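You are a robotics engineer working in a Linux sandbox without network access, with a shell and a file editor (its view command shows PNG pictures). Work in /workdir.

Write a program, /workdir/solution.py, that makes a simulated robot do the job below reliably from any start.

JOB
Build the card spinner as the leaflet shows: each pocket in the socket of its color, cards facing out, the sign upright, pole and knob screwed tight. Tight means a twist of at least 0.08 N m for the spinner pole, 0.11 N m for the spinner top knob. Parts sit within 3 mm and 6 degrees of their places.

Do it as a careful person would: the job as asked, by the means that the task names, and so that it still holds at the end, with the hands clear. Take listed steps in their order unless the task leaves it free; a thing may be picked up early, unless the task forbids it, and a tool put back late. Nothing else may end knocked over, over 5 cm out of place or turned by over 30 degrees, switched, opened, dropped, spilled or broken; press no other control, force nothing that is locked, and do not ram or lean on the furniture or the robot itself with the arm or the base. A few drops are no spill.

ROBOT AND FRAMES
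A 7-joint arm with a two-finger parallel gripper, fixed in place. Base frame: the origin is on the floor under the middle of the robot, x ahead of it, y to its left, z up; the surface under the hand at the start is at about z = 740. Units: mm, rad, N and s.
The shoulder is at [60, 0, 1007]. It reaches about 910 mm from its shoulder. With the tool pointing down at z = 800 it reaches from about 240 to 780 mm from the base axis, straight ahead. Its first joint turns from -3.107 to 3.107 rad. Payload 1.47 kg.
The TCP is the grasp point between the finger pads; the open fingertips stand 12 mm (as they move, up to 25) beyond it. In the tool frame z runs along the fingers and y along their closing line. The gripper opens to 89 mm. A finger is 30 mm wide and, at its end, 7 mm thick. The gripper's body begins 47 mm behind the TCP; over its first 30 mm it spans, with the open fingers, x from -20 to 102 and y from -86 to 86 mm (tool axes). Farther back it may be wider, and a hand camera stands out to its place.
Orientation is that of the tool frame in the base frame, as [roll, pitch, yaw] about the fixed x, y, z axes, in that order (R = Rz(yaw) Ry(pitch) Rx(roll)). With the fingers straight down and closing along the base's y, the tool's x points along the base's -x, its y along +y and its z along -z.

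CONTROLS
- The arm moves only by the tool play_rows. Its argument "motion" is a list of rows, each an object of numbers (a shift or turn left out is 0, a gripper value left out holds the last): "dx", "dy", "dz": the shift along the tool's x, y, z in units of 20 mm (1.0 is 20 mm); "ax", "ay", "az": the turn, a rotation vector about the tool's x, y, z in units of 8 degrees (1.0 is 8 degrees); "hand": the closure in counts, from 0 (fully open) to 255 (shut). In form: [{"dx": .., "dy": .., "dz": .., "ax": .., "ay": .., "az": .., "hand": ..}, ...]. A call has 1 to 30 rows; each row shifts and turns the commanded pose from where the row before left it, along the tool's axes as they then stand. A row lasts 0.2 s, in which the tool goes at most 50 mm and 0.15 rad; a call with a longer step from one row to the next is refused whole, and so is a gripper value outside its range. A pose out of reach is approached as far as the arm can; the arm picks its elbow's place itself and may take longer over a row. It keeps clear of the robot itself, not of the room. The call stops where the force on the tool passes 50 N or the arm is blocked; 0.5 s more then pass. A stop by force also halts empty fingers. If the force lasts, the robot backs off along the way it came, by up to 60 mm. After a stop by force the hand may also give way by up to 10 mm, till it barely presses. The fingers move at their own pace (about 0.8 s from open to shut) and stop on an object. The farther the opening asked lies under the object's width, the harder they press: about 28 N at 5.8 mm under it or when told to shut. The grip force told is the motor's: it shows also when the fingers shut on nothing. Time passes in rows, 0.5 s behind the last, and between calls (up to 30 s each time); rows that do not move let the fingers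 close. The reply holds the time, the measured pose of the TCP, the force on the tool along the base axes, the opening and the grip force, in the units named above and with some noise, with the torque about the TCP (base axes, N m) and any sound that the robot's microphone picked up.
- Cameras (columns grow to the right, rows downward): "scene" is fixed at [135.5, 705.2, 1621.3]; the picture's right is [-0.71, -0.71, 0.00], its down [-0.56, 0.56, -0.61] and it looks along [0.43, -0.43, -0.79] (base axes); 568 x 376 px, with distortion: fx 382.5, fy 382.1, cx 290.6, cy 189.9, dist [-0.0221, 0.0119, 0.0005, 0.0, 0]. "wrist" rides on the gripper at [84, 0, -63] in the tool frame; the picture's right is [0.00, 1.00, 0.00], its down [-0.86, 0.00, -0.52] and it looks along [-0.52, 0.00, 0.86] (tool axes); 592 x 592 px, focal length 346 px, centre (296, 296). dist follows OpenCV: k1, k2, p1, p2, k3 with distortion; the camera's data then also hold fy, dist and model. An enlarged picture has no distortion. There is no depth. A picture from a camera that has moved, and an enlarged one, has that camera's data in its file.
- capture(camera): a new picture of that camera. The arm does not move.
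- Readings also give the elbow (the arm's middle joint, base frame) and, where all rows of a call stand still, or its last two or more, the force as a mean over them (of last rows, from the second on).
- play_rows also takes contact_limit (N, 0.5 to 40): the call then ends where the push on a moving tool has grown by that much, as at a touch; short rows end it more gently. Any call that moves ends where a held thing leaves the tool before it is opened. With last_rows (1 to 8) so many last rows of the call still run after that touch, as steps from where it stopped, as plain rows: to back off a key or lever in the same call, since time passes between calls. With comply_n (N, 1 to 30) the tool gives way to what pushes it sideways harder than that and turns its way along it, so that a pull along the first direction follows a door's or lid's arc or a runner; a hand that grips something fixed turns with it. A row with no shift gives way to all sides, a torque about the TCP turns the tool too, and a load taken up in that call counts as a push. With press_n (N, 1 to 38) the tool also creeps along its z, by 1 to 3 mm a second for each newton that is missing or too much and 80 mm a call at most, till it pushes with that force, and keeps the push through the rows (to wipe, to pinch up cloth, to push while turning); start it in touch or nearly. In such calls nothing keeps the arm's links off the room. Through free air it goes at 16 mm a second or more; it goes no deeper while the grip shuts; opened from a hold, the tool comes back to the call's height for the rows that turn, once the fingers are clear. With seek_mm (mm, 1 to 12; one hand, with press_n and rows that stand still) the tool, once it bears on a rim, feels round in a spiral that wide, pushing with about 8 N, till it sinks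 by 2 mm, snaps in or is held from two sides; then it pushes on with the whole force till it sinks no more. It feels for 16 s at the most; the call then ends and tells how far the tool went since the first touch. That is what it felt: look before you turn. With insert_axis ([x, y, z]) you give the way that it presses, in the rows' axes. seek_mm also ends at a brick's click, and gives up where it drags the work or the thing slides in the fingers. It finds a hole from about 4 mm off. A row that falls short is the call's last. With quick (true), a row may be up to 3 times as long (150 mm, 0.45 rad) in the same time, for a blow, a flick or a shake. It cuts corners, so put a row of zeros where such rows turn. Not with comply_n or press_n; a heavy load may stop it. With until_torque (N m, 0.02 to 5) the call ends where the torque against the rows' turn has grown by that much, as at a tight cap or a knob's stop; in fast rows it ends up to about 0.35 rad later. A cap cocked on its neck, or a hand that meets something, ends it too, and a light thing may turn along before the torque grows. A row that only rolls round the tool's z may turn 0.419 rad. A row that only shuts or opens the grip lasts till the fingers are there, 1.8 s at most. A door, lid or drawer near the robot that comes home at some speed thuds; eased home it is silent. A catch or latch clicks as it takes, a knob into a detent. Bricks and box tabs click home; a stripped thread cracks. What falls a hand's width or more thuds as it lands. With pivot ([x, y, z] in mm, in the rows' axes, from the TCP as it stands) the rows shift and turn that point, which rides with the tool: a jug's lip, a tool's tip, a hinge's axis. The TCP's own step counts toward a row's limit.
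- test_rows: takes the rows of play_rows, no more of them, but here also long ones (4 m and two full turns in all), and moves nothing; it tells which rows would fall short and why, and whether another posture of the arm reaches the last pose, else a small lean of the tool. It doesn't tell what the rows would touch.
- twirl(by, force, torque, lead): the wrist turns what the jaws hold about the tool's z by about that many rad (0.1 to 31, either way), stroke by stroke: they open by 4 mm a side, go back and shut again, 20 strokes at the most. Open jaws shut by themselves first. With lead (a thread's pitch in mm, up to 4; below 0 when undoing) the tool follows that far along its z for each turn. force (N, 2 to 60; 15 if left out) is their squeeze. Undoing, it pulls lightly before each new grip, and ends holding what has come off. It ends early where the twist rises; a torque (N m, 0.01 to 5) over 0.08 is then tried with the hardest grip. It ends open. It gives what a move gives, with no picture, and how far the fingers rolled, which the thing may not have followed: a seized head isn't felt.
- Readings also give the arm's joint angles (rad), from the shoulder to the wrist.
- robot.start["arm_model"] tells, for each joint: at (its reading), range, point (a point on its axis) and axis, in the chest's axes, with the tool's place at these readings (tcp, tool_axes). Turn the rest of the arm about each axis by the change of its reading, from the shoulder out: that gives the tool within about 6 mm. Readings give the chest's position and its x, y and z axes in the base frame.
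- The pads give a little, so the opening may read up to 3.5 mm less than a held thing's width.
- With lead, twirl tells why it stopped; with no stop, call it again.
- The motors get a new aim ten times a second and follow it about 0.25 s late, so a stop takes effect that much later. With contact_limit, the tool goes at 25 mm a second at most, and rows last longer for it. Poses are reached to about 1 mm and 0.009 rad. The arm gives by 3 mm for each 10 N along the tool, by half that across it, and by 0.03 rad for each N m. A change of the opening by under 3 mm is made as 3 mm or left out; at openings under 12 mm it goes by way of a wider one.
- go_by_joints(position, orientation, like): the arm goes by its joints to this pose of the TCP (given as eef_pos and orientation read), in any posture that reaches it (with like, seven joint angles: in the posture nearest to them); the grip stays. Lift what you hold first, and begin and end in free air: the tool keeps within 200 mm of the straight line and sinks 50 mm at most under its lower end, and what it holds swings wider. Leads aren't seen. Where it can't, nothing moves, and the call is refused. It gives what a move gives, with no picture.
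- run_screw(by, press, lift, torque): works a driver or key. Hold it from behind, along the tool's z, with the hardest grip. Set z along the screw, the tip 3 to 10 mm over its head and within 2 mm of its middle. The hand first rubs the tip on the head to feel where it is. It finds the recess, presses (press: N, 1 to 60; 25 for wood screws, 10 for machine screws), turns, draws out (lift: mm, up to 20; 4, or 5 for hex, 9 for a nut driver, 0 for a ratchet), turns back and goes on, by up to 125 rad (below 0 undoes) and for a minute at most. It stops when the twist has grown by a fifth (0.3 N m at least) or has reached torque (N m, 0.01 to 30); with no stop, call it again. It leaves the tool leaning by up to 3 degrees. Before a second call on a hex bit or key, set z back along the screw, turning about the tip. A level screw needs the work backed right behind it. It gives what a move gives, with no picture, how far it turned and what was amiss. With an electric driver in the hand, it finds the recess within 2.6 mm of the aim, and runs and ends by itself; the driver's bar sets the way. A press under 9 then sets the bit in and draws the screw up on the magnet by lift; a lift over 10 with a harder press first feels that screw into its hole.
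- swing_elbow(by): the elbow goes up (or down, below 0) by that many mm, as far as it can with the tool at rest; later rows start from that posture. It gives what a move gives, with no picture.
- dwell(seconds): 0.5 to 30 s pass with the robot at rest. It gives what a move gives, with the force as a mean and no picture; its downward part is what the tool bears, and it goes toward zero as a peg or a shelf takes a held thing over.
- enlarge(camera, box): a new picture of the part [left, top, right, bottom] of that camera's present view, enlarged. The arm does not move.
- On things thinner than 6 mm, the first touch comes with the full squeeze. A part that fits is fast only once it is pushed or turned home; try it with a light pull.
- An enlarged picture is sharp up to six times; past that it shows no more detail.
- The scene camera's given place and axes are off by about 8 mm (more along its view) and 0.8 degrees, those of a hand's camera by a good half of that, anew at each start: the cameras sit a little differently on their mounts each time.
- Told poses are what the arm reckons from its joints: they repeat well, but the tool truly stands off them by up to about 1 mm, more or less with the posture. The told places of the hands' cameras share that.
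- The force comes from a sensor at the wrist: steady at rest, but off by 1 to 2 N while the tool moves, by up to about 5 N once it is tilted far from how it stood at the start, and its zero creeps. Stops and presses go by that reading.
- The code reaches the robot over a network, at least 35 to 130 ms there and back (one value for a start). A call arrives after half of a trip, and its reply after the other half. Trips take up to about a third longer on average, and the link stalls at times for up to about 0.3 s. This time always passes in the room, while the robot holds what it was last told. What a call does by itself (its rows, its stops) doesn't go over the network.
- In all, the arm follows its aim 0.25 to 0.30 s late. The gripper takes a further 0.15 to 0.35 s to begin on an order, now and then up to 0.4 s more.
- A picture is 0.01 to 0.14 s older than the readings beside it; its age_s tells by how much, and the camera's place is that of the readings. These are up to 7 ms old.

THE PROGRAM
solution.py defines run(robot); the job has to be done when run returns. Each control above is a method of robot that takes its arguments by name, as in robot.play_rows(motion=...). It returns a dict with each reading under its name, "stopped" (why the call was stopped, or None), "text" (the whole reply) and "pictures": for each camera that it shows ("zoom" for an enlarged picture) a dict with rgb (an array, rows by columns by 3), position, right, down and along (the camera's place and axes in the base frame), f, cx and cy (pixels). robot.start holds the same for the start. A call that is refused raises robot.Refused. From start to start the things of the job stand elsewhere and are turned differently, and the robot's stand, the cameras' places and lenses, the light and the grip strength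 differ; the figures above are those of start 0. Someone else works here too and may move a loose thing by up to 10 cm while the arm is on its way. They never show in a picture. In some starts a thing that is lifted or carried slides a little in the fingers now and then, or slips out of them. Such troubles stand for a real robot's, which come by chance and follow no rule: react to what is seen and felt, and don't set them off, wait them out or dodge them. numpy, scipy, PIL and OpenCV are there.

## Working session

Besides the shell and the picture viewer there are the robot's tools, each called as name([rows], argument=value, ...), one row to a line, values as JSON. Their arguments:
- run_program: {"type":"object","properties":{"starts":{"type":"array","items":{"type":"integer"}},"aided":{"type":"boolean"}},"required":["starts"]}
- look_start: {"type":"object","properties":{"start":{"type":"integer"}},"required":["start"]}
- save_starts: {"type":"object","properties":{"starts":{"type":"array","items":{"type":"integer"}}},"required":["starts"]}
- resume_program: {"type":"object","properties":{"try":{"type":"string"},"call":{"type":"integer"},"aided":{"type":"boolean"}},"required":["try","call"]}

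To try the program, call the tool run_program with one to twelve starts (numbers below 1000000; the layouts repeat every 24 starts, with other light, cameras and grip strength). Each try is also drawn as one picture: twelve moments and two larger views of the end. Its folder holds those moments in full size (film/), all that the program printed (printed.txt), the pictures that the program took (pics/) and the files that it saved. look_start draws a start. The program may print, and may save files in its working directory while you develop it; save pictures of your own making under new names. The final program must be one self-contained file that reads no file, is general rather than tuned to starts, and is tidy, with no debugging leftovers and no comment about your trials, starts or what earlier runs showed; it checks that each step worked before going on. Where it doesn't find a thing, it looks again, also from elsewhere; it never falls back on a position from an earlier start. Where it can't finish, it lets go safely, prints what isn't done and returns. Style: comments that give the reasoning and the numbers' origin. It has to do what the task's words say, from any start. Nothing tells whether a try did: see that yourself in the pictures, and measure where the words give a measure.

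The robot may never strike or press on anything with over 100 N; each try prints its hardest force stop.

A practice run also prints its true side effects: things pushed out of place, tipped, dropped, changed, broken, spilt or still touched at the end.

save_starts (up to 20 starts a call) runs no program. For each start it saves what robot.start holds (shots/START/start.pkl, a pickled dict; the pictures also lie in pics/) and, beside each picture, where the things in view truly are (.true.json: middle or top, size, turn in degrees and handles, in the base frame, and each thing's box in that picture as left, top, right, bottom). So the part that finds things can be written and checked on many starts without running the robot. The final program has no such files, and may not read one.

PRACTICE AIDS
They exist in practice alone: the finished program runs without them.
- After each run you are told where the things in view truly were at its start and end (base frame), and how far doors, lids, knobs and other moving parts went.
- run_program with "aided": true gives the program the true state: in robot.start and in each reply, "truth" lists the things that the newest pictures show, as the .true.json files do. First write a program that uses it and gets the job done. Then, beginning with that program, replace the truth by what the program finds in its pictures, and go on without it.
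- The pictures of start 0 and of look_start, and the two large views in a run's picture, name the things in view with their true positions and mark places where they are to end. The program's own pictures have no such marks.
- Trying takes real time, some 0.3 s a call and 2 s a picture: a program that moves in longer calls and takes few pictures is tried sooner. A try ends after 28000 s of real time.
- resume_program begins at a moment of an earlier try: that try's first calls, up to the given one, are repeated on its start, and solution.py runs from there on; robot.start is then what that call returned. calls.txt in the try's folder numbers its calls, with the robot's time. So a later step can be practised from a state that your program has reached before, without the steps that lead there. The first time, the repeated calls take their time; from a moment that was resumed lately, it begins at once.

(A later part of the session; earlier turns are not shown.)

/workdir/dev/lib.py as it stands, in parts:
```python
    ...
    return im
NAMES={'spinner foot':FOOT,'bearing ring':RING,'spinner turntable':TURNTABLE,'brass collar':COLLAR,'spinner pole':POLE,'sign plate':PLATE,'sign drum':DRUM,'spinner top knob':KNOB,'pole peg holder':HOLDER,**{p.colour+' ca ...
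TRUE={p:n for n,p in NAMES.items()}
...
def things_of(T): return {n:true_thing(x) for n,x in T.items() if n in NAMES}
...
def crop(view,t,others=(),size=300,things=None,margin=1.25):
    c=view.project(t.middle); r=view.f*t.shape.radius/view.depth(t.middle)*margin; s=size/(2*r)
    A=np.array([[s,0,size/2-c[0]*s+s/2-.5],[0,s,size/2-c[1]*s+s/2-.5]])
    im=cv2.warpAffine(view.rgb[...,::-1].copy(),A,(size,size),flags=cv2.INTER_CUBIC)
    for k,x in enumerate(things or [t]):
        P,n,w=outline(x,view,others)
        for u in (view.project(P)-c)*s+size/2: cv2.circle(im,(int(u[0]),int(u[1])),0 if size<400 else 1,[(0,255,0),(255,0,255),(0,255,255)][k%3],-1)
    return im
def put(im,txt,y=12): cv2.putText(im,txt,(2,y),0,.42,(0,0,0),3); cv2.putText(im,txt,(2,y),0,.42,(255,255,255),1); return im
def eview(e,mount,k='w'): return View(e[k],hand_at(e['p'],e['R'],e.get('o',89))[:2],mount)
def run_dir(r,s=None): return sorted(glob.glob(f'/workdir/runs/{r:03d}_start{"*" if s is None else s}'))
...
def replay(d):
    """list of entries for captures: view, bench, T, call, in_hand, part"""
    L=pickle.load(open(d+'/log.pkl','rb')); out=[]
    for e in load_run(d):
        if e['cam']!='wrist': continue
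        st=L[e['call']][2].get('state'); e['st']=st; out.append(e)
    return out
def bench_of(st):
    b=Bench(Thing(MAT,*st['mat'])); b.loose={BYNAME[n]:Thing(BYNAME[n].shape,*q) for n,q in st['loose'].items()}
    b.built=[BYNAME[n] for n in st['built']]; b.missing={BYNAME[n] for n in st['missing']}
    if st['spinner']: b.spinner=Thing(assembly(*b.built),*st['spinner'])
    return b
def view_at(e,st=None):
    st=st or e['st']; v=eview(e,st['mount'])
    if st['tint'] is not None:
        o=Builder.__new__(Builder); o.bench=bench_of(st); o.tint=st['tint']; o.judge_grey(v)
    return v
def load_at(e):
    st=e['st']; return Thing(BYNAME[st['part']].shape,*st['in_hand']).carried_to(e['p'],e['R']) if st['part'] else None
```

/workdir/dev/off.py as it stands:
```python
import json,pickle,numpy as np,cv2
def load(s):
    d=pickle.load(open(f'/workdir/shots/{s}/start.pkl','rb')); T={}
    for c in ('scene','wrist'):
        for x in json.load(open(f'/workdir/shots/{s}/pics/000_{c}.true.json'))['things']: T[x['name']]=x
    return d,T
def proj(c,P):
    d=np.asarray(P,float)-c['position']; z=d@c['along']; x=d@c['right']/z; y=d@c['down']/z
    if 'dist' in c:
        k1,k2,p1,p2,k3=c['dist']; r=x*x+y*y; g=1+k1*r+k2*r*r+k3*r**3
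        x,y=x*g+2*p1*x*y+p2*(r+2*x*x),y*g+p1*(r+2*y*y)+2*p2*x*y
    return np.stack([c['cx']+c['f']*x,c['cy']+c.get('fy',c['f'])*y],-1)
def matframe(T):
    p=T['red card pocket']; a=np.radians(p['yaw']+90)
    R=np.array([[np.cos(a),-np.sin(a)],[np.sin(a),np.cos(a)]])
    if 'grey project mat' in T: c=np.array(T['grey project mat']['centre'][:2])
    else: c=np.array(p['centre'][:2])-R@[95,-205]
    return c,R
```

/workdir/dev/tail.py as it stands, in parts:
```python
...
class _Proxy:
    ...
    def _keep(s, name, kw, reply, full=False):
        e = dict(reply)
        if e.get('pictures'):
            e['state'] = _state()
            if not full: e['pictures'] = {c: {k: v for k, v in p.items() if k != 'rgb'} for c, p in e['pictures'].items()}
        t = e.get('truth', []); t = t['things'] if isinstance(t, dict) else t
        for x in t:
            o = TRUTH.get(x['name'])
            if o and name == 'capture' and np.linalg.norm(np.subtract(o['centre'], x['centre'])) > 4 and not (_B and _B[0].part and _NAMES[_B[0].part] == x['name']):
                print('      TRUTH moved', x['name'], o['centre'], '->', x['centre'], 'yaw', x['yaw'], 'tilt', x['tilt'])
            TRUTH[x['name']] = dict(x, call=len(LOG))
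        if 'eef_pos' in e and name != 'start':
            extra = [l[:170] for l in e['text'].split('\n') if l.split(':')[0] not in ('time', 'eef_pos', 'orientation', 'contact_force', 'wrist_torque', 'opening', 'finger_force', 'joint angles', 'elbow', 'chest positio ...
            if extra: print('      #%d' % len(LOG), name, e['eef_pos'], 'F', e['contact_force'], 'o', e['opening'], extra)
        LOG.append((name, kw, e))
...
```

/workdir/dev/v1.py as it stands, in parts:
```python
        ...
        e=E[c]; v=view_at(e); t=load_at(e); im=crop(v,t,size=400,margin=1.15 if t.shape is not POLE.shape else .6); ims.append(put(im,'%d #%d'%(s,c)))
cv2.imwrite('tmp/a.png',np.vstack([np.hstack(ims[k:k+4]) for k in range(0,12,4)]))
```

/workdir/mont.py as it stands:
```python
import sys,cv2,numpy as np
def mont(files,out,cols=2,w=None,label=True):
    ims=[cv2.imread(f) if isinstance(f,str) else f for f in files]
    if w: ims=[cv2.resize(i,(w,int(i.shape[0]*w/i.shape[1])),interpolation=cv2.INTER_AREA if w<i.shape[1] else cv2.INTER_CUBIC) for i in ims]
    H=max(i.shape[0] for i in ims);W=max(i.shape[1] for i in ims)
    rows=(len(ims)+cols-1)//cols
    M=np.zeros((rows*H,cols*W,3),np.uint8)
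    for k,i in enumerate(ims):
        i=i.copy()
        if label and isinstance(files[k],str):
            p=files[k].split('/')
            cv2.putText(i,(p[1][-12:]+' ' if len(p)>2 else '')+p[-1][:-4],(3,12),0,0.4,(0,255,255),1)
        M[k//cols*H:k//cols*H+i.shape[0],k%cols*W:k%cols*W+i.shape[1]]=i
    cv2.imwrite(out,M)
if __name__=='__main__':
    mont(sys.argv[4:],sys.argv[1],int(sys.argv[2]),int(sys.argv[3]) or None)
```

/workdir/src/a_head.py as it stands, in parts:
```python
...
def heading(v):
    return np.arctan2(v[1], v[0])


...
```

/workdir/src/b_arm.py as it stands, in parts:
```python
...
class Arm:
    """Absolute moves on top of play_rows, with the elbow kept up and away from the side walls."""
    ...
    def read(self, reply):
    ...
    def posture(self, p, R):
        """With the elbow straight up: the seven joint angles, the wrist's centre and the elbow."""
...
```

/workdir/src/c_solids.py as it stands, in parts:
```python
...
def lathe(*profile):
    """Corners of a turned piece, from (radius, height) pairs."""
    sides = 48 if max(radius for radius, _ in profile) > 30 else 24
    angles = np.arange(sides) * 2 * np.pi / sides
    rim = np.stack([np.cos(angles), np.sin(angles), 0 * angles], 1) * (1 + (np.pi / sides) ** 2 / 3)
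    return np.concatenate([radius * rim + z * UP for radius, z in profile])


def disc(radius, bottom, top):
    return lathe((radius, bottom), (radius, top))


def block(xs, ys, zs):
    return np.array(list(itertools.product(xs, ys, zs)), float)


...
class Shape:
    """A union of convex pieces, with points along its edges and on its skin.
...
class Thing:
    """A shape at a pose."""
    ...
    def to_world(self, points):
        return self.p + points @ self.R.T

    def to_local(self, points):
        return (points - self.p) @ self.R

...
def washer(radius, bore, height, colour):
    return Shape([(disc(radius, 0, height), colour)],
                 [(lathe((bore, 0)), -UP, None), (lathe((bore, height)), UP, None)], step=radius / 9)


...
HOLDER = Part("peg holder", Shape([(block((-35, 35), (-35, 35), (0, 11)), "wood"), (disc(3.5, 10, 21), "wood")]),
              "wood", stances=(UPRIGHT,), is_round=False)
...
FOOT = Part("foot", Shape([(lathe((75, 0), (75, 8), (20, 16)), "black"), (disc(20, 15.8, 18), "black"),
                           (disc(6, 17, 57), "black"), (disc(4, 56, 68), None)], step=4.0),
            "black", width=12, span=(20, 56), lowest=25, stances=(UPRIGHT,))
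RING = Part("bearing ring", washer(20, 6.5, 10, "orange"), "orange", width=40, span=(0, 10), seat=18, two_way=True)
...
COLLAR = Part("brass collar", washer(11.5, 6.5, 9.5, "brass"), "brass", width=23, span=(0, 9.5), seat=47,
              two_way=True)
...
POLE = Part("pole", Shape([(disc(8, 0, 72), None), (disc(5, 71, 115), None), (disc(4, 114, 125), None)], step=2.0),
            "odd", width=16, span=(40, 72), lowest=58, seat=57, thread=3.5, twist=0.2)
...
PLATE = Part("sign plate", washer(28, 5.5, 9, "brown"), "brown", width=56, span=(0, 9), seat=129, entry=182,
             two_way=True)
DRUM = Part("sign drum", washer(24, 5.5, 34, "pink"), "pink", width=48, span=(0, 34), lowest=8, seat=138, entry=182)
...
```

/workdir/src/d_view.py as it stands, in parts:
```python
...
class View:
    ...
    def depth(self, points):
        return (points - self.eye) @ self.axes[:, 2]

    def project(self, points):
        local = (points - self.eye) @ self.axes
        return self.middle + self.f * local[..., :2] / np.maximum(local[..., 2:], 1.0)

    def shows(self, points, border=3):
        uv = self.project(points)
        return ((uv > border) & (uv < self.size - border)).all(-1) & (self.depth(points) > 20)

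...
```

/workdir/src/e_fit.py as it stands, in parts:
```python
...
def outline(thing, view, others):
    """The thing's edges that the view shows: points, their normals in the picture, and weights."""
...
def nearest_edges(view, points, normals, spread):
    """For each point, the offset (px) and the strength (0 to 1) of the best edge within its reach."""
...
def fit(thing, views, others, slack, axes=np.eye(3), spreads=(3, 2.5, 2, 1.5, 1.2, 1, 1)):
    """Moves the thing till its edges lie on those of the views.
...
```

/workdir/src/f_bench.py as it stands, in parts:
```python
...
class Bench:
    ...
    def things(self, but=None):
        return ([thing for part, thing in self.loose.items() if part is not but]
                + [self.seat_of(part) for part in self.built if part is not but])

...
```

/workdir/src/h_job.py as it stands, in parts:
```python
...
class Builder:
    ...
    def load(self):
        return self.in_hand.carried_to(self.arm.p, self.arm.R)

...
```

```bash
cd /workdir && for s in 50 54; do awk '/== top knob/{f=1} f' runs/013_start$s/out.txt | grep -v '^  spinner\|^  seated' | cut -c1-160 | head -48; echo; done; tail -n 42 runs/013_start69/out.txt | grep -v '^  spinner\|^  seated' | cut -c1-150
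```

```text
== top knob #578 t827 cpu 74
  search top knob 2 views ['1.10'] err [-0.1 -0.3  0. ] tilt 90/90 #588 t843
  refine top knob True 1.19 err [-0.3 -0.4 -0. ] tilt 90/90 #595 t859
  refine top knob True 1.11 err [-0.1 -0.3 -0. ] tilt 90/90 #600 t863
  lower left 0.1 xy [0.17 0.17] F [ 0.7 -1.1 -0.3]  #606 t870
  took top knob o 28.1 held [-23.72  -0.    29.23] lean -25 q [ 0.28  0.04 -0.21  2.68  1.2   0.35  1.14] #611 t875
      #615 play_rows [170.2, 449.3, 916.2] F [0.7, -1.0, 0.9] o 28.1 ['out of reach, approached as far as the arm can: row 1 (row 1: joint 1 at its end (1 is at
top knob: the arm stopped on its way: out of reach
      #617 play_rows [170.4, 449.3, 916.3] F [1.0, -1.1, 0.7] o 28.1 ['out of reach, approached as far as the arm can: row 1 (row 1: joint 1 at its end (1 is at
      #618 play_rows [181.8, 454.6, 840.9] F [1.4, -1.3, 0.6] o 28.1 ['the forearm leant on something, up to 57 N', 'hardest press of base, trunk or arm so far:
  lower left 55.7 xy [11.4  5.3] F [ 1.4 -1.3  0.6] touch #618 t899
      #619 play_rows [182.5, 454.8, 841.5] F [1.0, -1.2, 1.2] o 40.0 ['the forearm leant on something, up to 9 N', 'hardest press of base, trunk or arm so far: 
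      #620 play_rows [182.5, 454.8, 841.5] F [0.8, -1.3, 1.2] o 40.0 ['the forearm leant on something, up to 6 N', 'hardest press of base, trunk or arm so far: 
      #621 play_rows [180.6, 453.9, 892.0] F [1.2, -0.9, 0.8] o 39.7 ['the forearm leant on something, up to 8 N', 'hardest press of base, trunk or arm so far: 
      #622 play_rows [180.8, 453.8, 922.2] F [0.8, -1.3, 0.8] o 39.7 ['hardest press of base, trunk or arm so far: 56 N', 'stops so far: 1']
== top knob #622 t904 cpu 79
      #623 play_rows [180.7, 453.8, 922.1] F [1.0, -0.9, 0.6] o 39.7 ['hardest press of base, trunk or arm so far: 56 N', 'stops so far: 1']
      #624 play_rows [212.5, 465.2, 978.3] F [0.6, -0.7, 0.1] o 39.7 ['hardest press of base, trunk or arm so far: 56 N', 'stops so far: 1']
      #625 play_rows [215.5, 466.6, 983.2] F [0.5, -0.9, 0.0] o 39.7 ['hardest press of base, trunk or arm so far: 56 N', 'stops so far: 1']
      #626 play_rows [215.3, 466.7, 983.3] F [0.4, -0.7, -0.1] o 39.7 ['hardest press of base, trunk or arm so far: 56 N', 'stops so far: 1']
      #627 play_rows [215.3, 466.7, 983.3] F [0.6, -0.5, -0.3] o 39.7 ['hardest press of base, trunk or arm so far: 56 N', 'stops so far: 1']
      #629 play_rows [215.3, 466.7, 983.3] F [0.6, -0.6, -0.1] o 39.7 ['hardest press of base, trunk or arm so far: 56 N', 'stops so far: 1']
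      #630 play_rows [128.4, 486.5, 983.5] F [0.7, -0.4, -0.2] o 39.7 ['hardest press of base, trunk or arm so far: 56 N', 'stops so far: 1']
      #631 play_rows [128.5, 486.4, 983.6] F [0.2, -0.7, -0.3] o 39.7 ['hardest press of base, trunk or arm so far: 56 N', 'stops so far: 1']
      #632 play_rows [128.5, 486.4, 983.5] F [0.4, -0.4, -0.2] o 39.7 ['hardest press of base, trunk or arm so far: 56 N', 'stops so far: 1']
  search top knob 2 views ['0.90'] err [-7.8 -0.6  3.5] tilt 0/72 #633 t922
      #634 play_rows [128.5, 486.4, 983.5] F [0.3, -0.7, -0.3] o 39.7 ['hardest press of base, trunk or arm so far: 56 N', 'stops so far: 1']
      #635 play_rows [208.1, 440.2, 1049.4] F [0.3, -0.8, -0.1] o 39.7 ['hardest press of base, trunk or arm so far: 56 N', 'stops so far: 1']
      #636 play_rows [208.0, 440.2, 1049.2] F [0.1, -0.8, -0.1] o 39.7 ['hardest press of base, trunk or arm so far: 56 N', 'stops so far: 1']
      #637 go_by_joints [207.8, 440.7, 1049.6] F [-0.2, -0.8, 0.0] o 39.7 ['hardest press of base, trunk or arm so far: 56 N', 'stops so far: 1']
      #638 play_rows [207.9, 440.7, 1049.6] F [0.3, -0.4, 0.0] o 44.1 ['hardest press of base, trunk or arm so far: 56 N', 'stops so far: 1']
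      #639 play_rows [207.9, 440.7, 1049.6] F [0.2, -0.4, -0.1] o 44.1 ['hardest press of base, trunk or arm so far: 56 N', 'stops so far: 1']
      #640 play_rows [235.2, 500.4, 948.9] F [0.8, -0.7, 0.1] o 44.1 ['hardest press of base, trunk or arm so far: 56 N', 'stops so far: 1']
      #641 play_rows [235.1, 499.9, 949.0] F [0.4, -0.7, -0.5] o 43.5 ['hardest press of base, trunk or arm so far: 56 N', 'stops so far: 1']
      #642 play_rows [235.1, 499.9, 949.1] F [0.6, -0.8, -0.3] o 43.5 ['hardest press of base, trunk or arm so far: 56 N', 'stops so far: 1']
  refine top knob True 0.81 err [-3.2  0.6  3.5] tilt 0/72 #643 t936
      #644 play_rows [235.1, 499.9, 949.0] F [0.3, -0.7, -0.4] o 43.5 ['hardest press of base, trunk or arm so far: 56 N', 'stops so far: 1']
      #645 play_rows [240.4, 501.4, 854.2] F [0.0, -0.8, 0.2] o 43.5 ['hardest press of base, trunk or arm so far: 56 N', 'stops so far: 1']
      #646 play_rows [240.5, 501.5, 854.2] F [0.7, -0.7, -0.1] o 43.5 ['hardest press of base, trunk or arm so far: 56 N', 'stops so far: 1']
      #647 play_rows [240.5, 501.5, 854.2] F [0.3, -0.6, 0.0] o 43.5 ['hardest press of base, trunk or arm so far: 56 N', 'stops so far: 1']
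  search top knob 1 views ['1.07', '0.51'] err [-0.5 -0.3 -0.1] tilt 73/72 #648 t941
  refine top knob True 1.13 err [-0.6 -0.4 -0.1] tilt 73/72 #648 t941
      #649 play_rows [240.5, 501.5, 854.2] F [0.3, -0.8, -0.2] o 43.5 ['hardest press of base, trunk or arm so far: 56 N', 'stops so far: 1']
      #650 play_rows [231.5, 495.7, 946.4] F [0.2, -0.9, -0.3] o 43.5 ['hardest press of base, trunk or arm so far: 56 N', 'stops so far: 1']
      #651 play_rows [231.4, 495.8, 946.3] F [0.3, -0.9, -0.6] o 43.5 ['hardest press of base, trunk or arm so far: 56 N', 'stops so far: 1']
      #652 play_rows [231.4, 495.8, 946.3] F [0.4, -0.5, -0.4] o 43.5 ['hardest press of base, trunk or arm so far: 56 N', 'stops so far: 1']
  refine top knob True 1.20 err [-1.  -0.4 -0.1] tilt 73/72 #653 t950
      #654 play_rows [231.4, 495.8, 946.3] F [0.3, -0.4, -0.6] o 43.5 ['hardest press of base, trunk or arm so far: 56 N', 'stops so far: 1']

== top knob #751 t1093 cpu 83
  search top knob 2 views ['1.16'] err [-0.5  0.1 -0. ] tilt 90/90 #761 t1107
  refine top knob True 1.16 err [-0.4  0.1 -0. ] tilt 90/90 #767 t1119
  refine top knob True 1.20 err [-0.4  0.2 -0.1] tilt 90/90 #772 t1125
  lower left 0.3 xy [ 0.33 -0.16] F [ 0.2 -0.3 -0.5]  #780 t1135
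  took top knob o 27.7 held [-23.35   0.    23.45] lean -0 q [ 0.31  0.87 -0.34  1.32  0.32  1.    0.48] #782 t1138
  put down False #782 t1138
  hold 0.82 (was 0.66) shift [-2.42 -0.01  2.87] turn -1.9 err [-2.8  0.5 -1.5] tilt 92/90 o 27.3 #787 t1145
  lower left -2.1 xy [0.48 0.1 ] F [ 0.2 -0.2 -0.2] touch #800 t1158
  put down True #803 t1161
  search top knob 1 views ['1.20', '0.88', '0.87'] err [-0.5  0.5  0. ] tilt 90/90 #809 t1167
  refine top knob True 1.20 err [-0.5  0.5 -0. ] tilt 90/90 #809 t1167
  refine top knob True 1.19 err [-0.7  0.4 -0. ] tilt 90/90 #814 t1173
  lower left 0.4 xy [ 0.15 -0.07] F [ 0.6  0.  -1.4]  #824 t1185
  took top knob o 27.3 held [-23.    -0.    29.59] lean -25 q [-0.02  1.08 -0.28  0.93  0.23  1.6  -0.09] #826 t1188
  hold 1.03 (was 0.67) shift [-5.86 -0.02  5.25] turn -5.8 err [ 0.1 -1.5 -3.7] tilt 6/1 o 26.9 #831 t1198
  put down False #831 t1198
  hold 0.85 (was 0.56) shift [-3.19 -0.11  0.29] turn -0.5 err [-3.1  0.1 -0.8] tilt 91/88 o 26.9 #836 t1208
  lower left -1.0 xy [-0.09 -0.46] F [ 0.3 -0.1 -0.9] touch #849 t1220
  put down True #852 t1224
  refine top knob True 1.19 err [0.1 0.3 0. ] tilt 90/90 #858 t1230
  refine top knob True 1.19 err [ 0.1  0.4 -0.1] tilt 90/90 #863 t1234
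  lower left -0.1 xy [-0.47 -0.34] F [ 0.3  0.2 -1.7]  #873 t1246
  took top knob o 26.9 held [-22.73   0.    29.99] lean -25 q [-0.02  1.06 -0.27  0.95  0.21  1.59 -0.1 ] #877 t1250
  hold 1.05 (was 0.91) shift [-2.39 -0.05  3.44] turn -4.9 err [-0.2 -1.4 -4.3] tilt 5/1 o 26.9 #882 t1261
  put down False #882 t1261
  hold 0.90 (was 0.81) shift [-0.53 -0.03 -0.44] turn -0.0 err [-3.   1.2 -0.4] tilt 90/84 o 26.9 #887 t1271
  lower left -1.0 xy [-0.75  0.05] F [ 0.6 -0.2 -0.8] touch #900 t1284
  put down True #903 t1287
  refine top knob True 1.20 err [-0.5  0.5  0. ] tilt 90/90 #909 t1293
  refine top knob True 1.18 err [-0.6  0.6  0. ] tilt 90/90 #914 t1298
  lower left -0.2 xy [ 0.48 -0.15] F [ 0.6 -0.1 -1.4]  #924 t1309
  took top knob o 26.9 held [-23.04  -0.    28.77] lean -25 q [-0.03  1.08 -0.28  0.93  0.23  1.6  -0.1 ] #929 t1315
  hold 1.05 (was 1.00) shift [0.3  0.07 0.22] turn -0.0 err [ 0.1  0.4 -0.2] tilt 0/0 o 26.9 #934 t1325
  lower left -0.3 xy [-0.21 -0.11] F [-3.4 -1.2 -0.5] touch #947 t1338
  put down True #950 t1341
  refine top knob True 1.23 err [-0.3 -0.5  0.5] tilt 0/0 #956 t1351
  refine top knob True 1.18 err [-0.2 -0.4  0.5] tilt 0/0 #961 t1356
  lower left 0.1 xy [-0.15 -0.2 ] F [ 0.3  0.  -0.5]  #964 t1362
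  took top knob o 26.9 held [ 0.11  0.   38.78] lean 0 q [ 0.74  0.33 -0.04  2.19  0.01  0.62  0.52] #966 t1366
  hold 0.89 (was 0.88) shift [-0.2  -0.02  0.19] turn -0.0 err [-0.9  0.1 -0.3] tilt 0/0 o 26.9 #971 t1372
  hold 0.85 (was 0.83) shift [-0.   -0.1   0.18] turn -0.0 err [-0.7 -0.1 -0.3] tilt 0/0 o 26.9 #976 t1376
  lower left 7.3 xy [0.02 0.54] F [-0.3 -0.3 -0.4] touch #986 t1386
      #987 twirl [599.2, 170.4, 964.2] F [0.2, 0.0, -0.6] o 41.3 ['fingers rolled: 18.5', 'strokes: 7']
      #988 twirl [598.4, 169.7, 960.9] F [0.2, 0.1, -0.8] o 41.3 ['fingers rolled: 15.708', 'strokes: 6']
      #989 twirl [598.7, 170.0, 960.2] F [0.1, 0.1, -0.9] o 41.0 ['fingers rolled: 3.299', 'strokes: 4', 'stopped: the twist at the wrist rose to the torque ask
  confirmed top knob err [-0.4 -0.2 -0.5] tilt 0/0 #994 t1551
The spinner is built.

  lower left -0.1 xy [-0.74 -0.28] F [-0.3 -0.2  1.4]  #1421 t1744
  took yellow pocket o 68.0 held [-58.39   0.    45.37] lean -25 q [ 0.66  1.02  0.18  1.02 -0.15  1.54  0.06] #1426 t1750
  hold 1.19 (was 0.68) shift [-0.76 -0.03  1.7 ] turn -6.5 err [-0.   0.4 -2.4] tilt 6/6 yaw -137.1/-137 o 68.0 #1432 t1760
  put down False #1432 t1760
  hold 1.15 (was 1.16) shift [ 0.09  0.09 -0.12] turn -0.1 err [-0.4 -1.4 -0.1] tilt 90/90 yaw 133.1/133 o 68.0 #1437 t1768
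  lower left -0.3 xy [-0.32  0.07] F [-0.2 -0.3  1. ] touch #1450 t1781
  put down True #1453 t1784
  refine yellow pocket True 0.92 err [-0.3 -1.9  0.9] tilt 90/96 yaw 132.6/133 #1459 t1790
  refine yellow pocket True 0.83 err [ 0.3 -1.1  0.5] tilt 90/96 yaw 133.2/133 #1464 t1794
  lower left 0.2 xy [ 0.21 -0.35] F [-0.1  0.   1.6]  #1466 t1798
  took yellow pocket o 68.0 held [-58.13   0.    46.08] lean -25 q [ 0.82  1.02 -0.13  1.01  0.1   1.55 -0.04] #1471 t1804
  hold 1.25 (was 0.60) shift [-0.57  0.18  1.82] turn -6.3 err [ 0.7 -0.7 -1.5] tilt 7/7 yaw 43.2/43 o 68.0 #1477 t1814
  put down False #1477 t1814
  hold 1.18 (was 1.20) shift [-0.11 -0.1  -0.06] turn -0.3 err [-0.1 -1.9 -0.3] tilt 90/90 yaw 133.2/133 o 68.0 #1482 t1823
  lower left -0.7 xy [-0.05  0.51] F [-0.4  0.5  1.5] touch #1494 t1834
  put down True #1497 t1838
  refine yellow pocket True 0.92 err [-0.1 -1.4  0.9] tilt 90/96 yaw 132.9/133 #1503 t1844
  refine yellow pocket True 0.83 err [ 0.7 -0.4  0.5] tilt 90/96 yaw 133.7/133 #1508 t1848
  lower left -0.4 xy [-0.05  0.29] F [-0.4  0.2  1.5]  #1518 t1859
  took yellow pocket o 68.0 held [-59.08  -0.    45.27] lean -25 q [ 0.66  1.02  0.18  1.02 -0.14  1.54  0.07] #1523 t1865
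      #1525 play_rows [472.3, 363.3, 861.5] F [-4.0, 1.4, 0.7] o 17.1 ['stopped in row 25: the held thing left the tool; the commanded pose is now the
yellow pocket: it slipped out of the fingers
== yellow pocket #1526 t1874 cpu 116
  search yellow pocket 3 views ['1.13', '0.81'] err [ 1.  -1.   0.9] tilt 90/96 yaw -147.3/-147 #1546 t1902
  search yellow pocket 2 views ['1.04', '0.69'] err [ 1.3 -0.4  0.9] tilt 90/96 yaw -148.8/-147 #1556 t1918
  find yellow pocket True #1556 t1918
  refine yellow pocket True 1.06 err [0.3 0.9 0.8] tilt 90/96 yaw -148.1/-147 #1561 t1925
  refine yellow pocket True 0.98 err [-0.1  0.7  0. ] tilt 90/96 yaw -147.0/-147 #1566 t1929
  lower left -1.0 xy [ 0.5  -1.11] F [-1.  -0.5  0.2]  #1576 t1940
  took yellow pocket o 68.0 held [-56.47  -0.    44.94] lean -25 q [ 0.57  0.83  0.59  1.54 -0.87  1.27 -0.66] #1581 t1946
  hold 1.24 (was 0.70) shift [-2.68  0.08  2.07] turn -6.3 err [ 0.2  0.1 -1.8] tilt 7/6 yaw -136.8/-137 o 68.0 #1587 t1956
  put down False #1587 t1956
  hold 1.20 (was 1.15) shift [0.29 0.14 0.25] turn -0.0 err [-0.5 -1.7  0.1] tilt 90/90 yaw 133.3/134 o 68.0 #1592 t1964
  lower left -0.6 xy [-0.44 -0.49] F [0.  0.3 1.6] touch #1604 t1976
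  put down True #1607 t1979
  refine yellow pocket True 0.92 err [ 0.2 -1.5  0.9] tilt 90/96 yaw 133.4/134 #1613 t1986
  refine yellow pocket True 0.82 err [ 0.8 -0.7  0.4] tilt 90/96 yaw 133.9/134 #1618 t1990
  lower left 0.4 xy [ 0.3  -0.06] F [-0.4  0.1  1.5]  #1628 t2001
  took yellow pocket o 68.0 held [-58.18  -0.    44.74] lean -25 q [ 0.83  1.02 -0.14  1.03  0.11  1.53 -0.06] #1633 t2007
      #1635 play_rows [484.9, 397.0, 792.6] F [0.2, -0.1, 1.2] o 0.0 ['stopped in row 1: the held thing left the tool; the commanded pose is now the m
yellow pocket: it slipped out of the fingers
Not done: yellow pocket, green pocket, blue pocket, red pocket, sign plate, sign drum, top knob
```

```bash
cd /workdir && cat > dev/j1.py <<'EOF'
from lib import *
L=pickle.load(open(run_dir(int(sys.argv[1]),int(sys.argv[2]))[0]+'/log.pkl','rb'))
class R0: start=L[0][2]
A=Arm(R0)
for i in range(int(sys.argv[3]),int(sys.argv[4])):
    n,kw,e=L[i]
    if 'eef_pos' not in e: continue
    A.read(e); q,w,el=A.posture(A.p,A.R)
    print(i,n[:6],len(kw.get('motion',[])),A.p.round(),'yaw %.0f lean %.0f'%(np.degrees(heading(A.R[:,1]))+90,np.degrees(np.arctan2(A.R[2,0],-A.R[2,2]))),'q',A.joints,'model',q,'elb',np.round(e['elbow']),el.round()[2])
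    if len(sys.argv)>5 and e['stopped'] or 'reach' in e['text']: print('    ',[l for l in e['text'].split('\n') if 'reach' in l or 'stop' in l])
print([ (j['range']) for j in L[0][2]['arm_model']['joints']] if isinstance(L[0][2]['arm_model'],dict) and 'joints' in L[0][2]['arm_model'] else '')
EOF
python3 dev/j1.py 13 50 610 619 1; python3 - <<'EOF'
import pickle,glob,numpy as np
for d in sorted(glob.glob('/workdir/runs/013*')):
    L=pickle.load(open(d+'/log.pkl','rb')); Q=np.array([e['joint angles'] for n,k,e in L if 'eef_pos' in e]); E=np.array([e['elbow'] for n,k,e in L if 'eef_pos' in e])
    print(d[-2:],'q3',np.percentile(Q[:,2],[0,5,95,100]).round(2),'q6 min',Q[:,5].min(),'elbow z min',E[:,2].min(),{n:sum(x[0]==n for x in L) for n in ('swing_elbow','go_by_joints','capture')})
print(L[0][2]['arm_model'])
EOF
```

```text
610 play_r 1 [433.  40. 780.] yaw 234 lean -25 q [ 0.28  0.04 -0.21  2.68  1.2   0.35  1.14] model [0.08 0.03 0.   2.69 1.19 0.35 1.15] elb [ 122.    7. 1298.] 1298.0
611 play_r 2 [433.  40. 780.] yaw 234 lean -25 q [ 0.28  0.04 -0.21  2.68  1.2   0.35  1.14] model [0.08 0.03 0.   2.69 1.19 0.35 1.15] elb [ 122.    7. 1298.] 1298.0
612 play_r 6 [434.  39. 915.] yaw 234 lean -25 q [ 0.14 -0.41 -0.17  2.69  0.47  0.66  1.82] model [-0.04 -0.4   0.    2.68  0.57  0.7   1.75] elb [  -7.  -18. 1297.] 1297.0
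613 play_r 30 [306. 237. 915.] yaw 22 lean 16 q [ 0.73 -0.57  0.09  2.8  -0.1   0.65  0.5 ] model [ 0.81 -0.57  0.    2.8  -0.18  0.66  0.55] elb [ -28.  -72. 1282.] 1282.0
614 play_r 30 [171. 448. 916.] yaw 180 lean 60 q [ 3.06 -1.19 -1.74  1.82 -0.15  1.37 -1.74] model [ 0.93  0.48  0.    1.77  0.77  1.66 -2.46] elb [ 338.   29. 1109.] 1244.0
615 play_r 5 [170. 449. 916.] yaw 182 lean 60 q [ 3.06 -1.45 -1.58  1.78 -0.4   1.46 -1.55] model [ 0.94  0.49  0.    1.74  0.76  1.68 -2.46] elb [ 354.   29. 1042.] 1240.0
     ['out of reach, approached as far as the arm can: row 1 (row 1: joint 1 at its end (1 is at the shoulder); short by 5.0 mm and 0.052 rad)']
616 play_r 1 [170. 449. 916.] yaw 181 lean 60 q [ 3.06 -1.45 -1.58  1.78 -0.4   1.46 -1.55] model [ 0.94  0.49  0.    1.74  0.76  1.68 -2.46] elb [ 354.   29. 1042.] 1240.0
617 play_r 6 [170. 449. 916.] yaw 181 lean 60 q [ 3.06 -1.45 -1.58  1.78 -0.4   1.46 -1.55] model [ 0.94  0.49  0.    1.74  0.76  1.68 -2.46] elb [ 354.   29. 1042.] 1240.0
     ['out of reach, approached as far as the arm can: row 1 (row 1: joint 1 at its end (1 is at the shoulder); short by 11.0 mm and 0.07 rad)']
618 play_r 30 [182. 455. 841.] yaw 180 lean 59 q [ 3.06 -1.72 -1.57  1.76 -0.69  1.49 -1.52] model [ 0.94  0.63  0.    1.75  0.77  1.55 -2.57] elb [353.  28. 963.] 1214.0
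     ['stops so far: 1', 'stopped in row 28: the arm was blocked (forearm on something outside); the commanded pose is now the measured one']

48 q3 [-0.56 -0.51  0.7   1.15] q6 min -0.044 elbow z min 1050.0 {'swing_elbow': 0, 'go_by_joints': 7, 'capture': 121}
50 q3 [-1.74 -0.68  0.37  0.55] q6 min 0.353 elbow z min 962.7 {'swing_elbow': 0, 'go_by_joints': 2, 'capture': 82}
54 q3 [-0.96 -0.6   0.28  0.65] q6 min 0.429 elbow z min 1096.1 {'swing_elbow': 0, 'go_by_joints': 1, 'capture': 98}
69 q3 [-1.07 -0.22  0.48  1.16] q6 min 0.374 elbow z min 1099.0 {'swing_elbow': 7, 'go_by_joints': 3, 'capture': 141}
{'at': [0.97546, -0.32009, -0.64839, 2.13506, -0.20071, 1.27043, -2.72865], 'range': [[-3.05433, 3.05433], [-2.02458, 2.05949], [-3.05433, 3.05433], [-0.05236, 3.15905], [-3.05433, 3.05433], [-1.65806, 3.10669], [-3.05433, 3.05433]], 'point': [[60.0, 0.0, 0.0], [60.0, 0.0, 0.0], [8.3, -76.3, 278.1], [56.8, -61.2, 291.3], [383.4, 64.6, 262.5], [383.4, 64.6, 262.5], [453.0, 95.0, 165.6]], 'axis': [[0.0, 0.0, 1.0], [-0.828, 0.5608, 0.0], [-0.1765, -0.2606, 0.9492], [-0.3385, 0.9216, 0.19], [0.8754, 0.3825, -0.2957], [-0.4005, 0.9163, -0.0004], [0.0002, -0.0003, -1.0]], 'slides': [False, False, False, False, False, False, False], 'tcp': [453.1, 95.0, 15.8], 'tool_axes': [[-1.0, 0.0009, -0.0002], [0.0009, 1.0, -0.0003], [0.0002, -0.0003, -1.0]]}
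```

```bash
cd /workdir && cat > dev/dims.py <<'EOF'
from lib import *
from scipy.optimize import minimize
EE=sum([replay(run_dir(13,s)[0]) for s in (50,54,69)],[])
def samples(part,n=8):
    out=[]
    for e in EE:
        st=e['st']
        if not st or st['tint'] is None: continue
        b=None
        if st['part']==part.name:
            t=load_at(e); x=e['T'][TRUE[part]]
            if t.tilt<.03 and np.linalg.norm(t.middle-x['centre'])<2: out.append((e,t,'hand'))
        elif part.name in st['loose'] and not st['part']:
            t=Thing(part.shape,*st['loose'][part.name]); v=eview(e,st['mount'])
            if t.tilt<.03 and v.depth(t.middle)<230 and v.shows(t.middle,60) and np.linalg.norm(t.middle-e['T'][TRUE[part]]['centre'])<4: out.append((e,t,'mat'))
    a=[o for o in out if o[2]=='hand']; b=[o for o in out if o[2]=='mat']
    return a[::max(1,len(a)//(n//2))][:n//2]+b[::max(1,len(b)//(n//2))][:n//2]
def measure(part,make,x0):
    S=[(view_at(e),t,bench_of(e['st']).things(part)) for e,t,k in samples(part)]; x=np.array(x0,float)
    for it in range(4):
        sh=make(*x); A=np.eye(len(x))*.3; b=np.zeros(len(x)); 
        var=[make(*(x+.05*d)) for d in np.eye(len(x))]
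        for v,t,o in S:
            t=fit(Thing(sh,t.p,t.R),[v],o,np.array([2,2,.3,.003,.003,.02]))
            P,n,w=outline(t,v,o); off,st=nearest_edges(v,P,n,2.)
            loc=t.to_local(P); idx=[np.argmin(((sh.edge-q)**2).sum(1)) for q in loc]
            J=[]
            for s2 in var:
                near=np.array([s2.edge[np.argmin(((s2.edge-q)**2).sum(1))] for q in loc]); d=near-loc
                al=sh.edge_along[idx]; d-=al*(d*al).sum(1)[:,None]; d[np.linalg.norm(d,axis=1)>.12]=0
                J.append(((v.project(t.to_world(loc+d))-v.project(P))*n).sum(1)/.05)
            J=np.array(J).T; K=np.stack([((v.project(P+.1*a)-v.project(P))*n).sum(1)*10 for a in np.eye(3)[:2]],1)
            ww=w/10*st/(1+(off/1.5)**2); Pm=K@np.linalg.solve((K.T*ww)@K+1e-3*np.eye(2),K.T*ww); J=J-Pm@J
            A+=(J.T*ww)@J; b+=(J.T*ww)@off
        x=x+np.linalg.solve(A,b)
    print(part.name,len(S),x0,'->',x,'sd',np.sqrt(np.diag(np.linalg.inv(A))),flush=True)
if sys.argv[1]=='a':
    measure(COLLAR,lambda R,r,h:washer(R,r,h,'brass'),[11.5,6.5,9.5]); measure(RING,lambda R,r,h:washer(R,r,h,'orange'),[20,6.5,10])
    measure(PLATE,lambda R,r,h:washer(R,r,h,'brown'),[28,5.5,9]); measure(DRUM,lambda R,r,h:washer(R,r,h,'pink'),[24,5.,34])
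else:
    measure(POLE,lambda a,b,c,h,k:Shape([(disc(a,0,h),None),(disc(b,h-1,k),None),(disc(c,k-1,125),None)],step=2.),[8,5,4,72,115])
    measure(HOLDER,lambda w,h:Shape([(block((-w,w),(-w,w),(0,h)),'wood')]),[35,11])
    measure(FOOT,lambda a,b,h,k:Shape([(lathe((75,0),(75,8),(20,16)),'black'),(disc(20,15.8,18),'black'),(disc(a,17,h),'black'),(disc(b,h-1,k),None)],step=4.),[6,4,57,68])
    for d in run_dir(13):
        L=pickle.load(open(d+'/log.pkl','rb')); last=None
        for n,k,e in L:
            if 'eef_pos' not in e: continue
            if n=='go_by_joints': print('gbj dt %.1f'%(e['time']-last['time']),'dq %.2f'%abs(np.subtract(e['joint angles'],last['joint angles'])).max(),'miss',np.subtract(e['eef_pos'],k['position']),'like %.2f'%abs(np.subtract(e['joint angles'],k['like'])).max())
            last=e
EOF
(python3 dev/dims.py a > tmp/o1 2>&1 & python3 dev/dims.py b > tmp/o2 2>&1; wait); cat tmp/o1 tmp/o2
```

```text
Traceback (most recent call last):
  File "/workdir/dev/dims.py", line 38, in <module>
    measure(COLLAR,lambda R,r,h:washer(R,r,h,'brass'),[11.5,6.5,9.5]); measure(RING,lambda R,r,h:washer(R,r,h,'orange'),[20,6.5,10])
    ~~~~~~~^^^^^^^^^^^^^^^^^^^^^^^^^^^^^^^^^^^^^^^^^^^^^^^^^^^^^^^^^^
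  File "/workdir/dev/dims.py", line 25, in measure
    P,n,w=outline(t,v,o); off,st=nearest_edges(v,P,n,2.)
                                 ~~~~~~~~~~~~~^^^^^^^^^^
  File "/workdir/src/e_fit.py", line 28, in nearest_edges
    slopes = sample(view.slopes, view.project(points)[:, None] + offsets[:, None] * normals[:, None])
  File "/workdir/src/d_view.py", line 103, in sample
    values = cv2.remap(image, grid, None, cv2.INTER_LINEAR, borderMode=cv2.BORDER_REPLICATE)
cv2.error: OpenCV(4.12.0) /io/opencv/modules/imgproc/src/imgwarp.cpp:1703: error: (-215:Assertion failed) !_map1.empty() in function 'remap'

pole 8 [8, 5, 4, 72, 115] -> [  7.92   4.95   3.66  71.63 115.51] sd [0.05 0.03 0.05 0.23 0.12]
peg holder 2 [35, 11] -> [33.74 13.88] sd [0.11 0.29]
foot 1 [6, 4, 57, 68] -> [ 5.82  3.26 53.89 67.23] sd [0.22 0.27 1.   0.78]
gbj dt 5.0 dq 3.06 miss [ 0.22 -0.1   0.6 ] like 0.02
gbj dt 1.6 dq 0.73 miss [0.6  0.03 0.57] like 0.02
gbj dt 1.5 dq 0.58 miss [-0.2   0.77  0.07] like 0.00
gbj dt 1.4 dq 0.45 miss [-0.11  0.11 -0.03] like 0.02
gbj dt 1.1 dq 0.23 miss [-0.56  0.16 -0.03] like 0.01
gbj dt 1.4 dq 0.01 miss [-0.3   0.34  0.07] like 0.46
gbj dt 1.9 dq 0.59 miss [-0.6   0.04 -0.23] like 0.39
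gbj dt 2.9 dq 1.96 miss [0.27 0.06 0.2 ] like 0.02
gbj dt 2.0 dq 1.08 miss [-0.36 -0.2   0.31] like 0.04
gbj dt 3.5 dq 2.44 miss [-0.14 -0.15 -0.3 ] like 0.00
gbj dt 3.9 dq 2.73 miss [-0.42  0.29  0.3 ] like 0.01
gbj dt 1.3 dq 0.32 miss [0.08 0.31 0.67] like 0.03
gbj dt 1.7 dq 0.78 miss [-0.09  0.01  0.07] like 0.01
```

```bash
cd /workdir && sed -i 's/            P,n,w=outline(t,v,o); off,st=nearest_edges(v,P,n,2.)/            P,n,w=outline(t,v,o)\n            if len(P)<9: continue\n            off,st=nearest_edges(v,P,n,2.)/' dev/dims.py && python3 dev/dims.py a; cat > dev/v2.py <<'EOF'
from lib import *
ims=[]
for s in (48,50,54,69):
    E=replay(run_dir(13,s)[0]); k=[e for e in E if e['st'] and e['st']['built'] and e['st']['built'][-1]=='brass collar' and not e['st']['part'] and np.linalg.norm(e['p'][:2]-e['st']['loose']['peg holder'][0][:2])<20][:2]
    for e in k:
        v=view_at(e); T=things_of(e['T']); ims.append(put(crop(v,T['pole peg holder'],size=380,things=[T['pole peg holder'],T['spinner pole']],margin=1.5),'%d'%s))
cv2.imwrite('tmp/a.png',np.vstack([np.hstack(ims[k:k+4]) for k in range(0,8,4)]))
EOF
python3 dev/v2.py
```

```text
brass collar 8 [11.5, 6.5, 9.5] -> [11.04  6.47  9.76] sd [0.06 0.08 0.15]
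bearing ring 7 [20, 6.5, 10] -> [19.65  6.48 10.12] sd [0.06 0.08 0.13]
sign plate 8 [28, 5.5, 9] -> [27.85  5.51  8.88] sd [0.05 0.08 0.11]
sign drum 8 [24, 5.0, 34] -> [23.94  5.45 33.81] sd [0.05 0.07 0.09]
```

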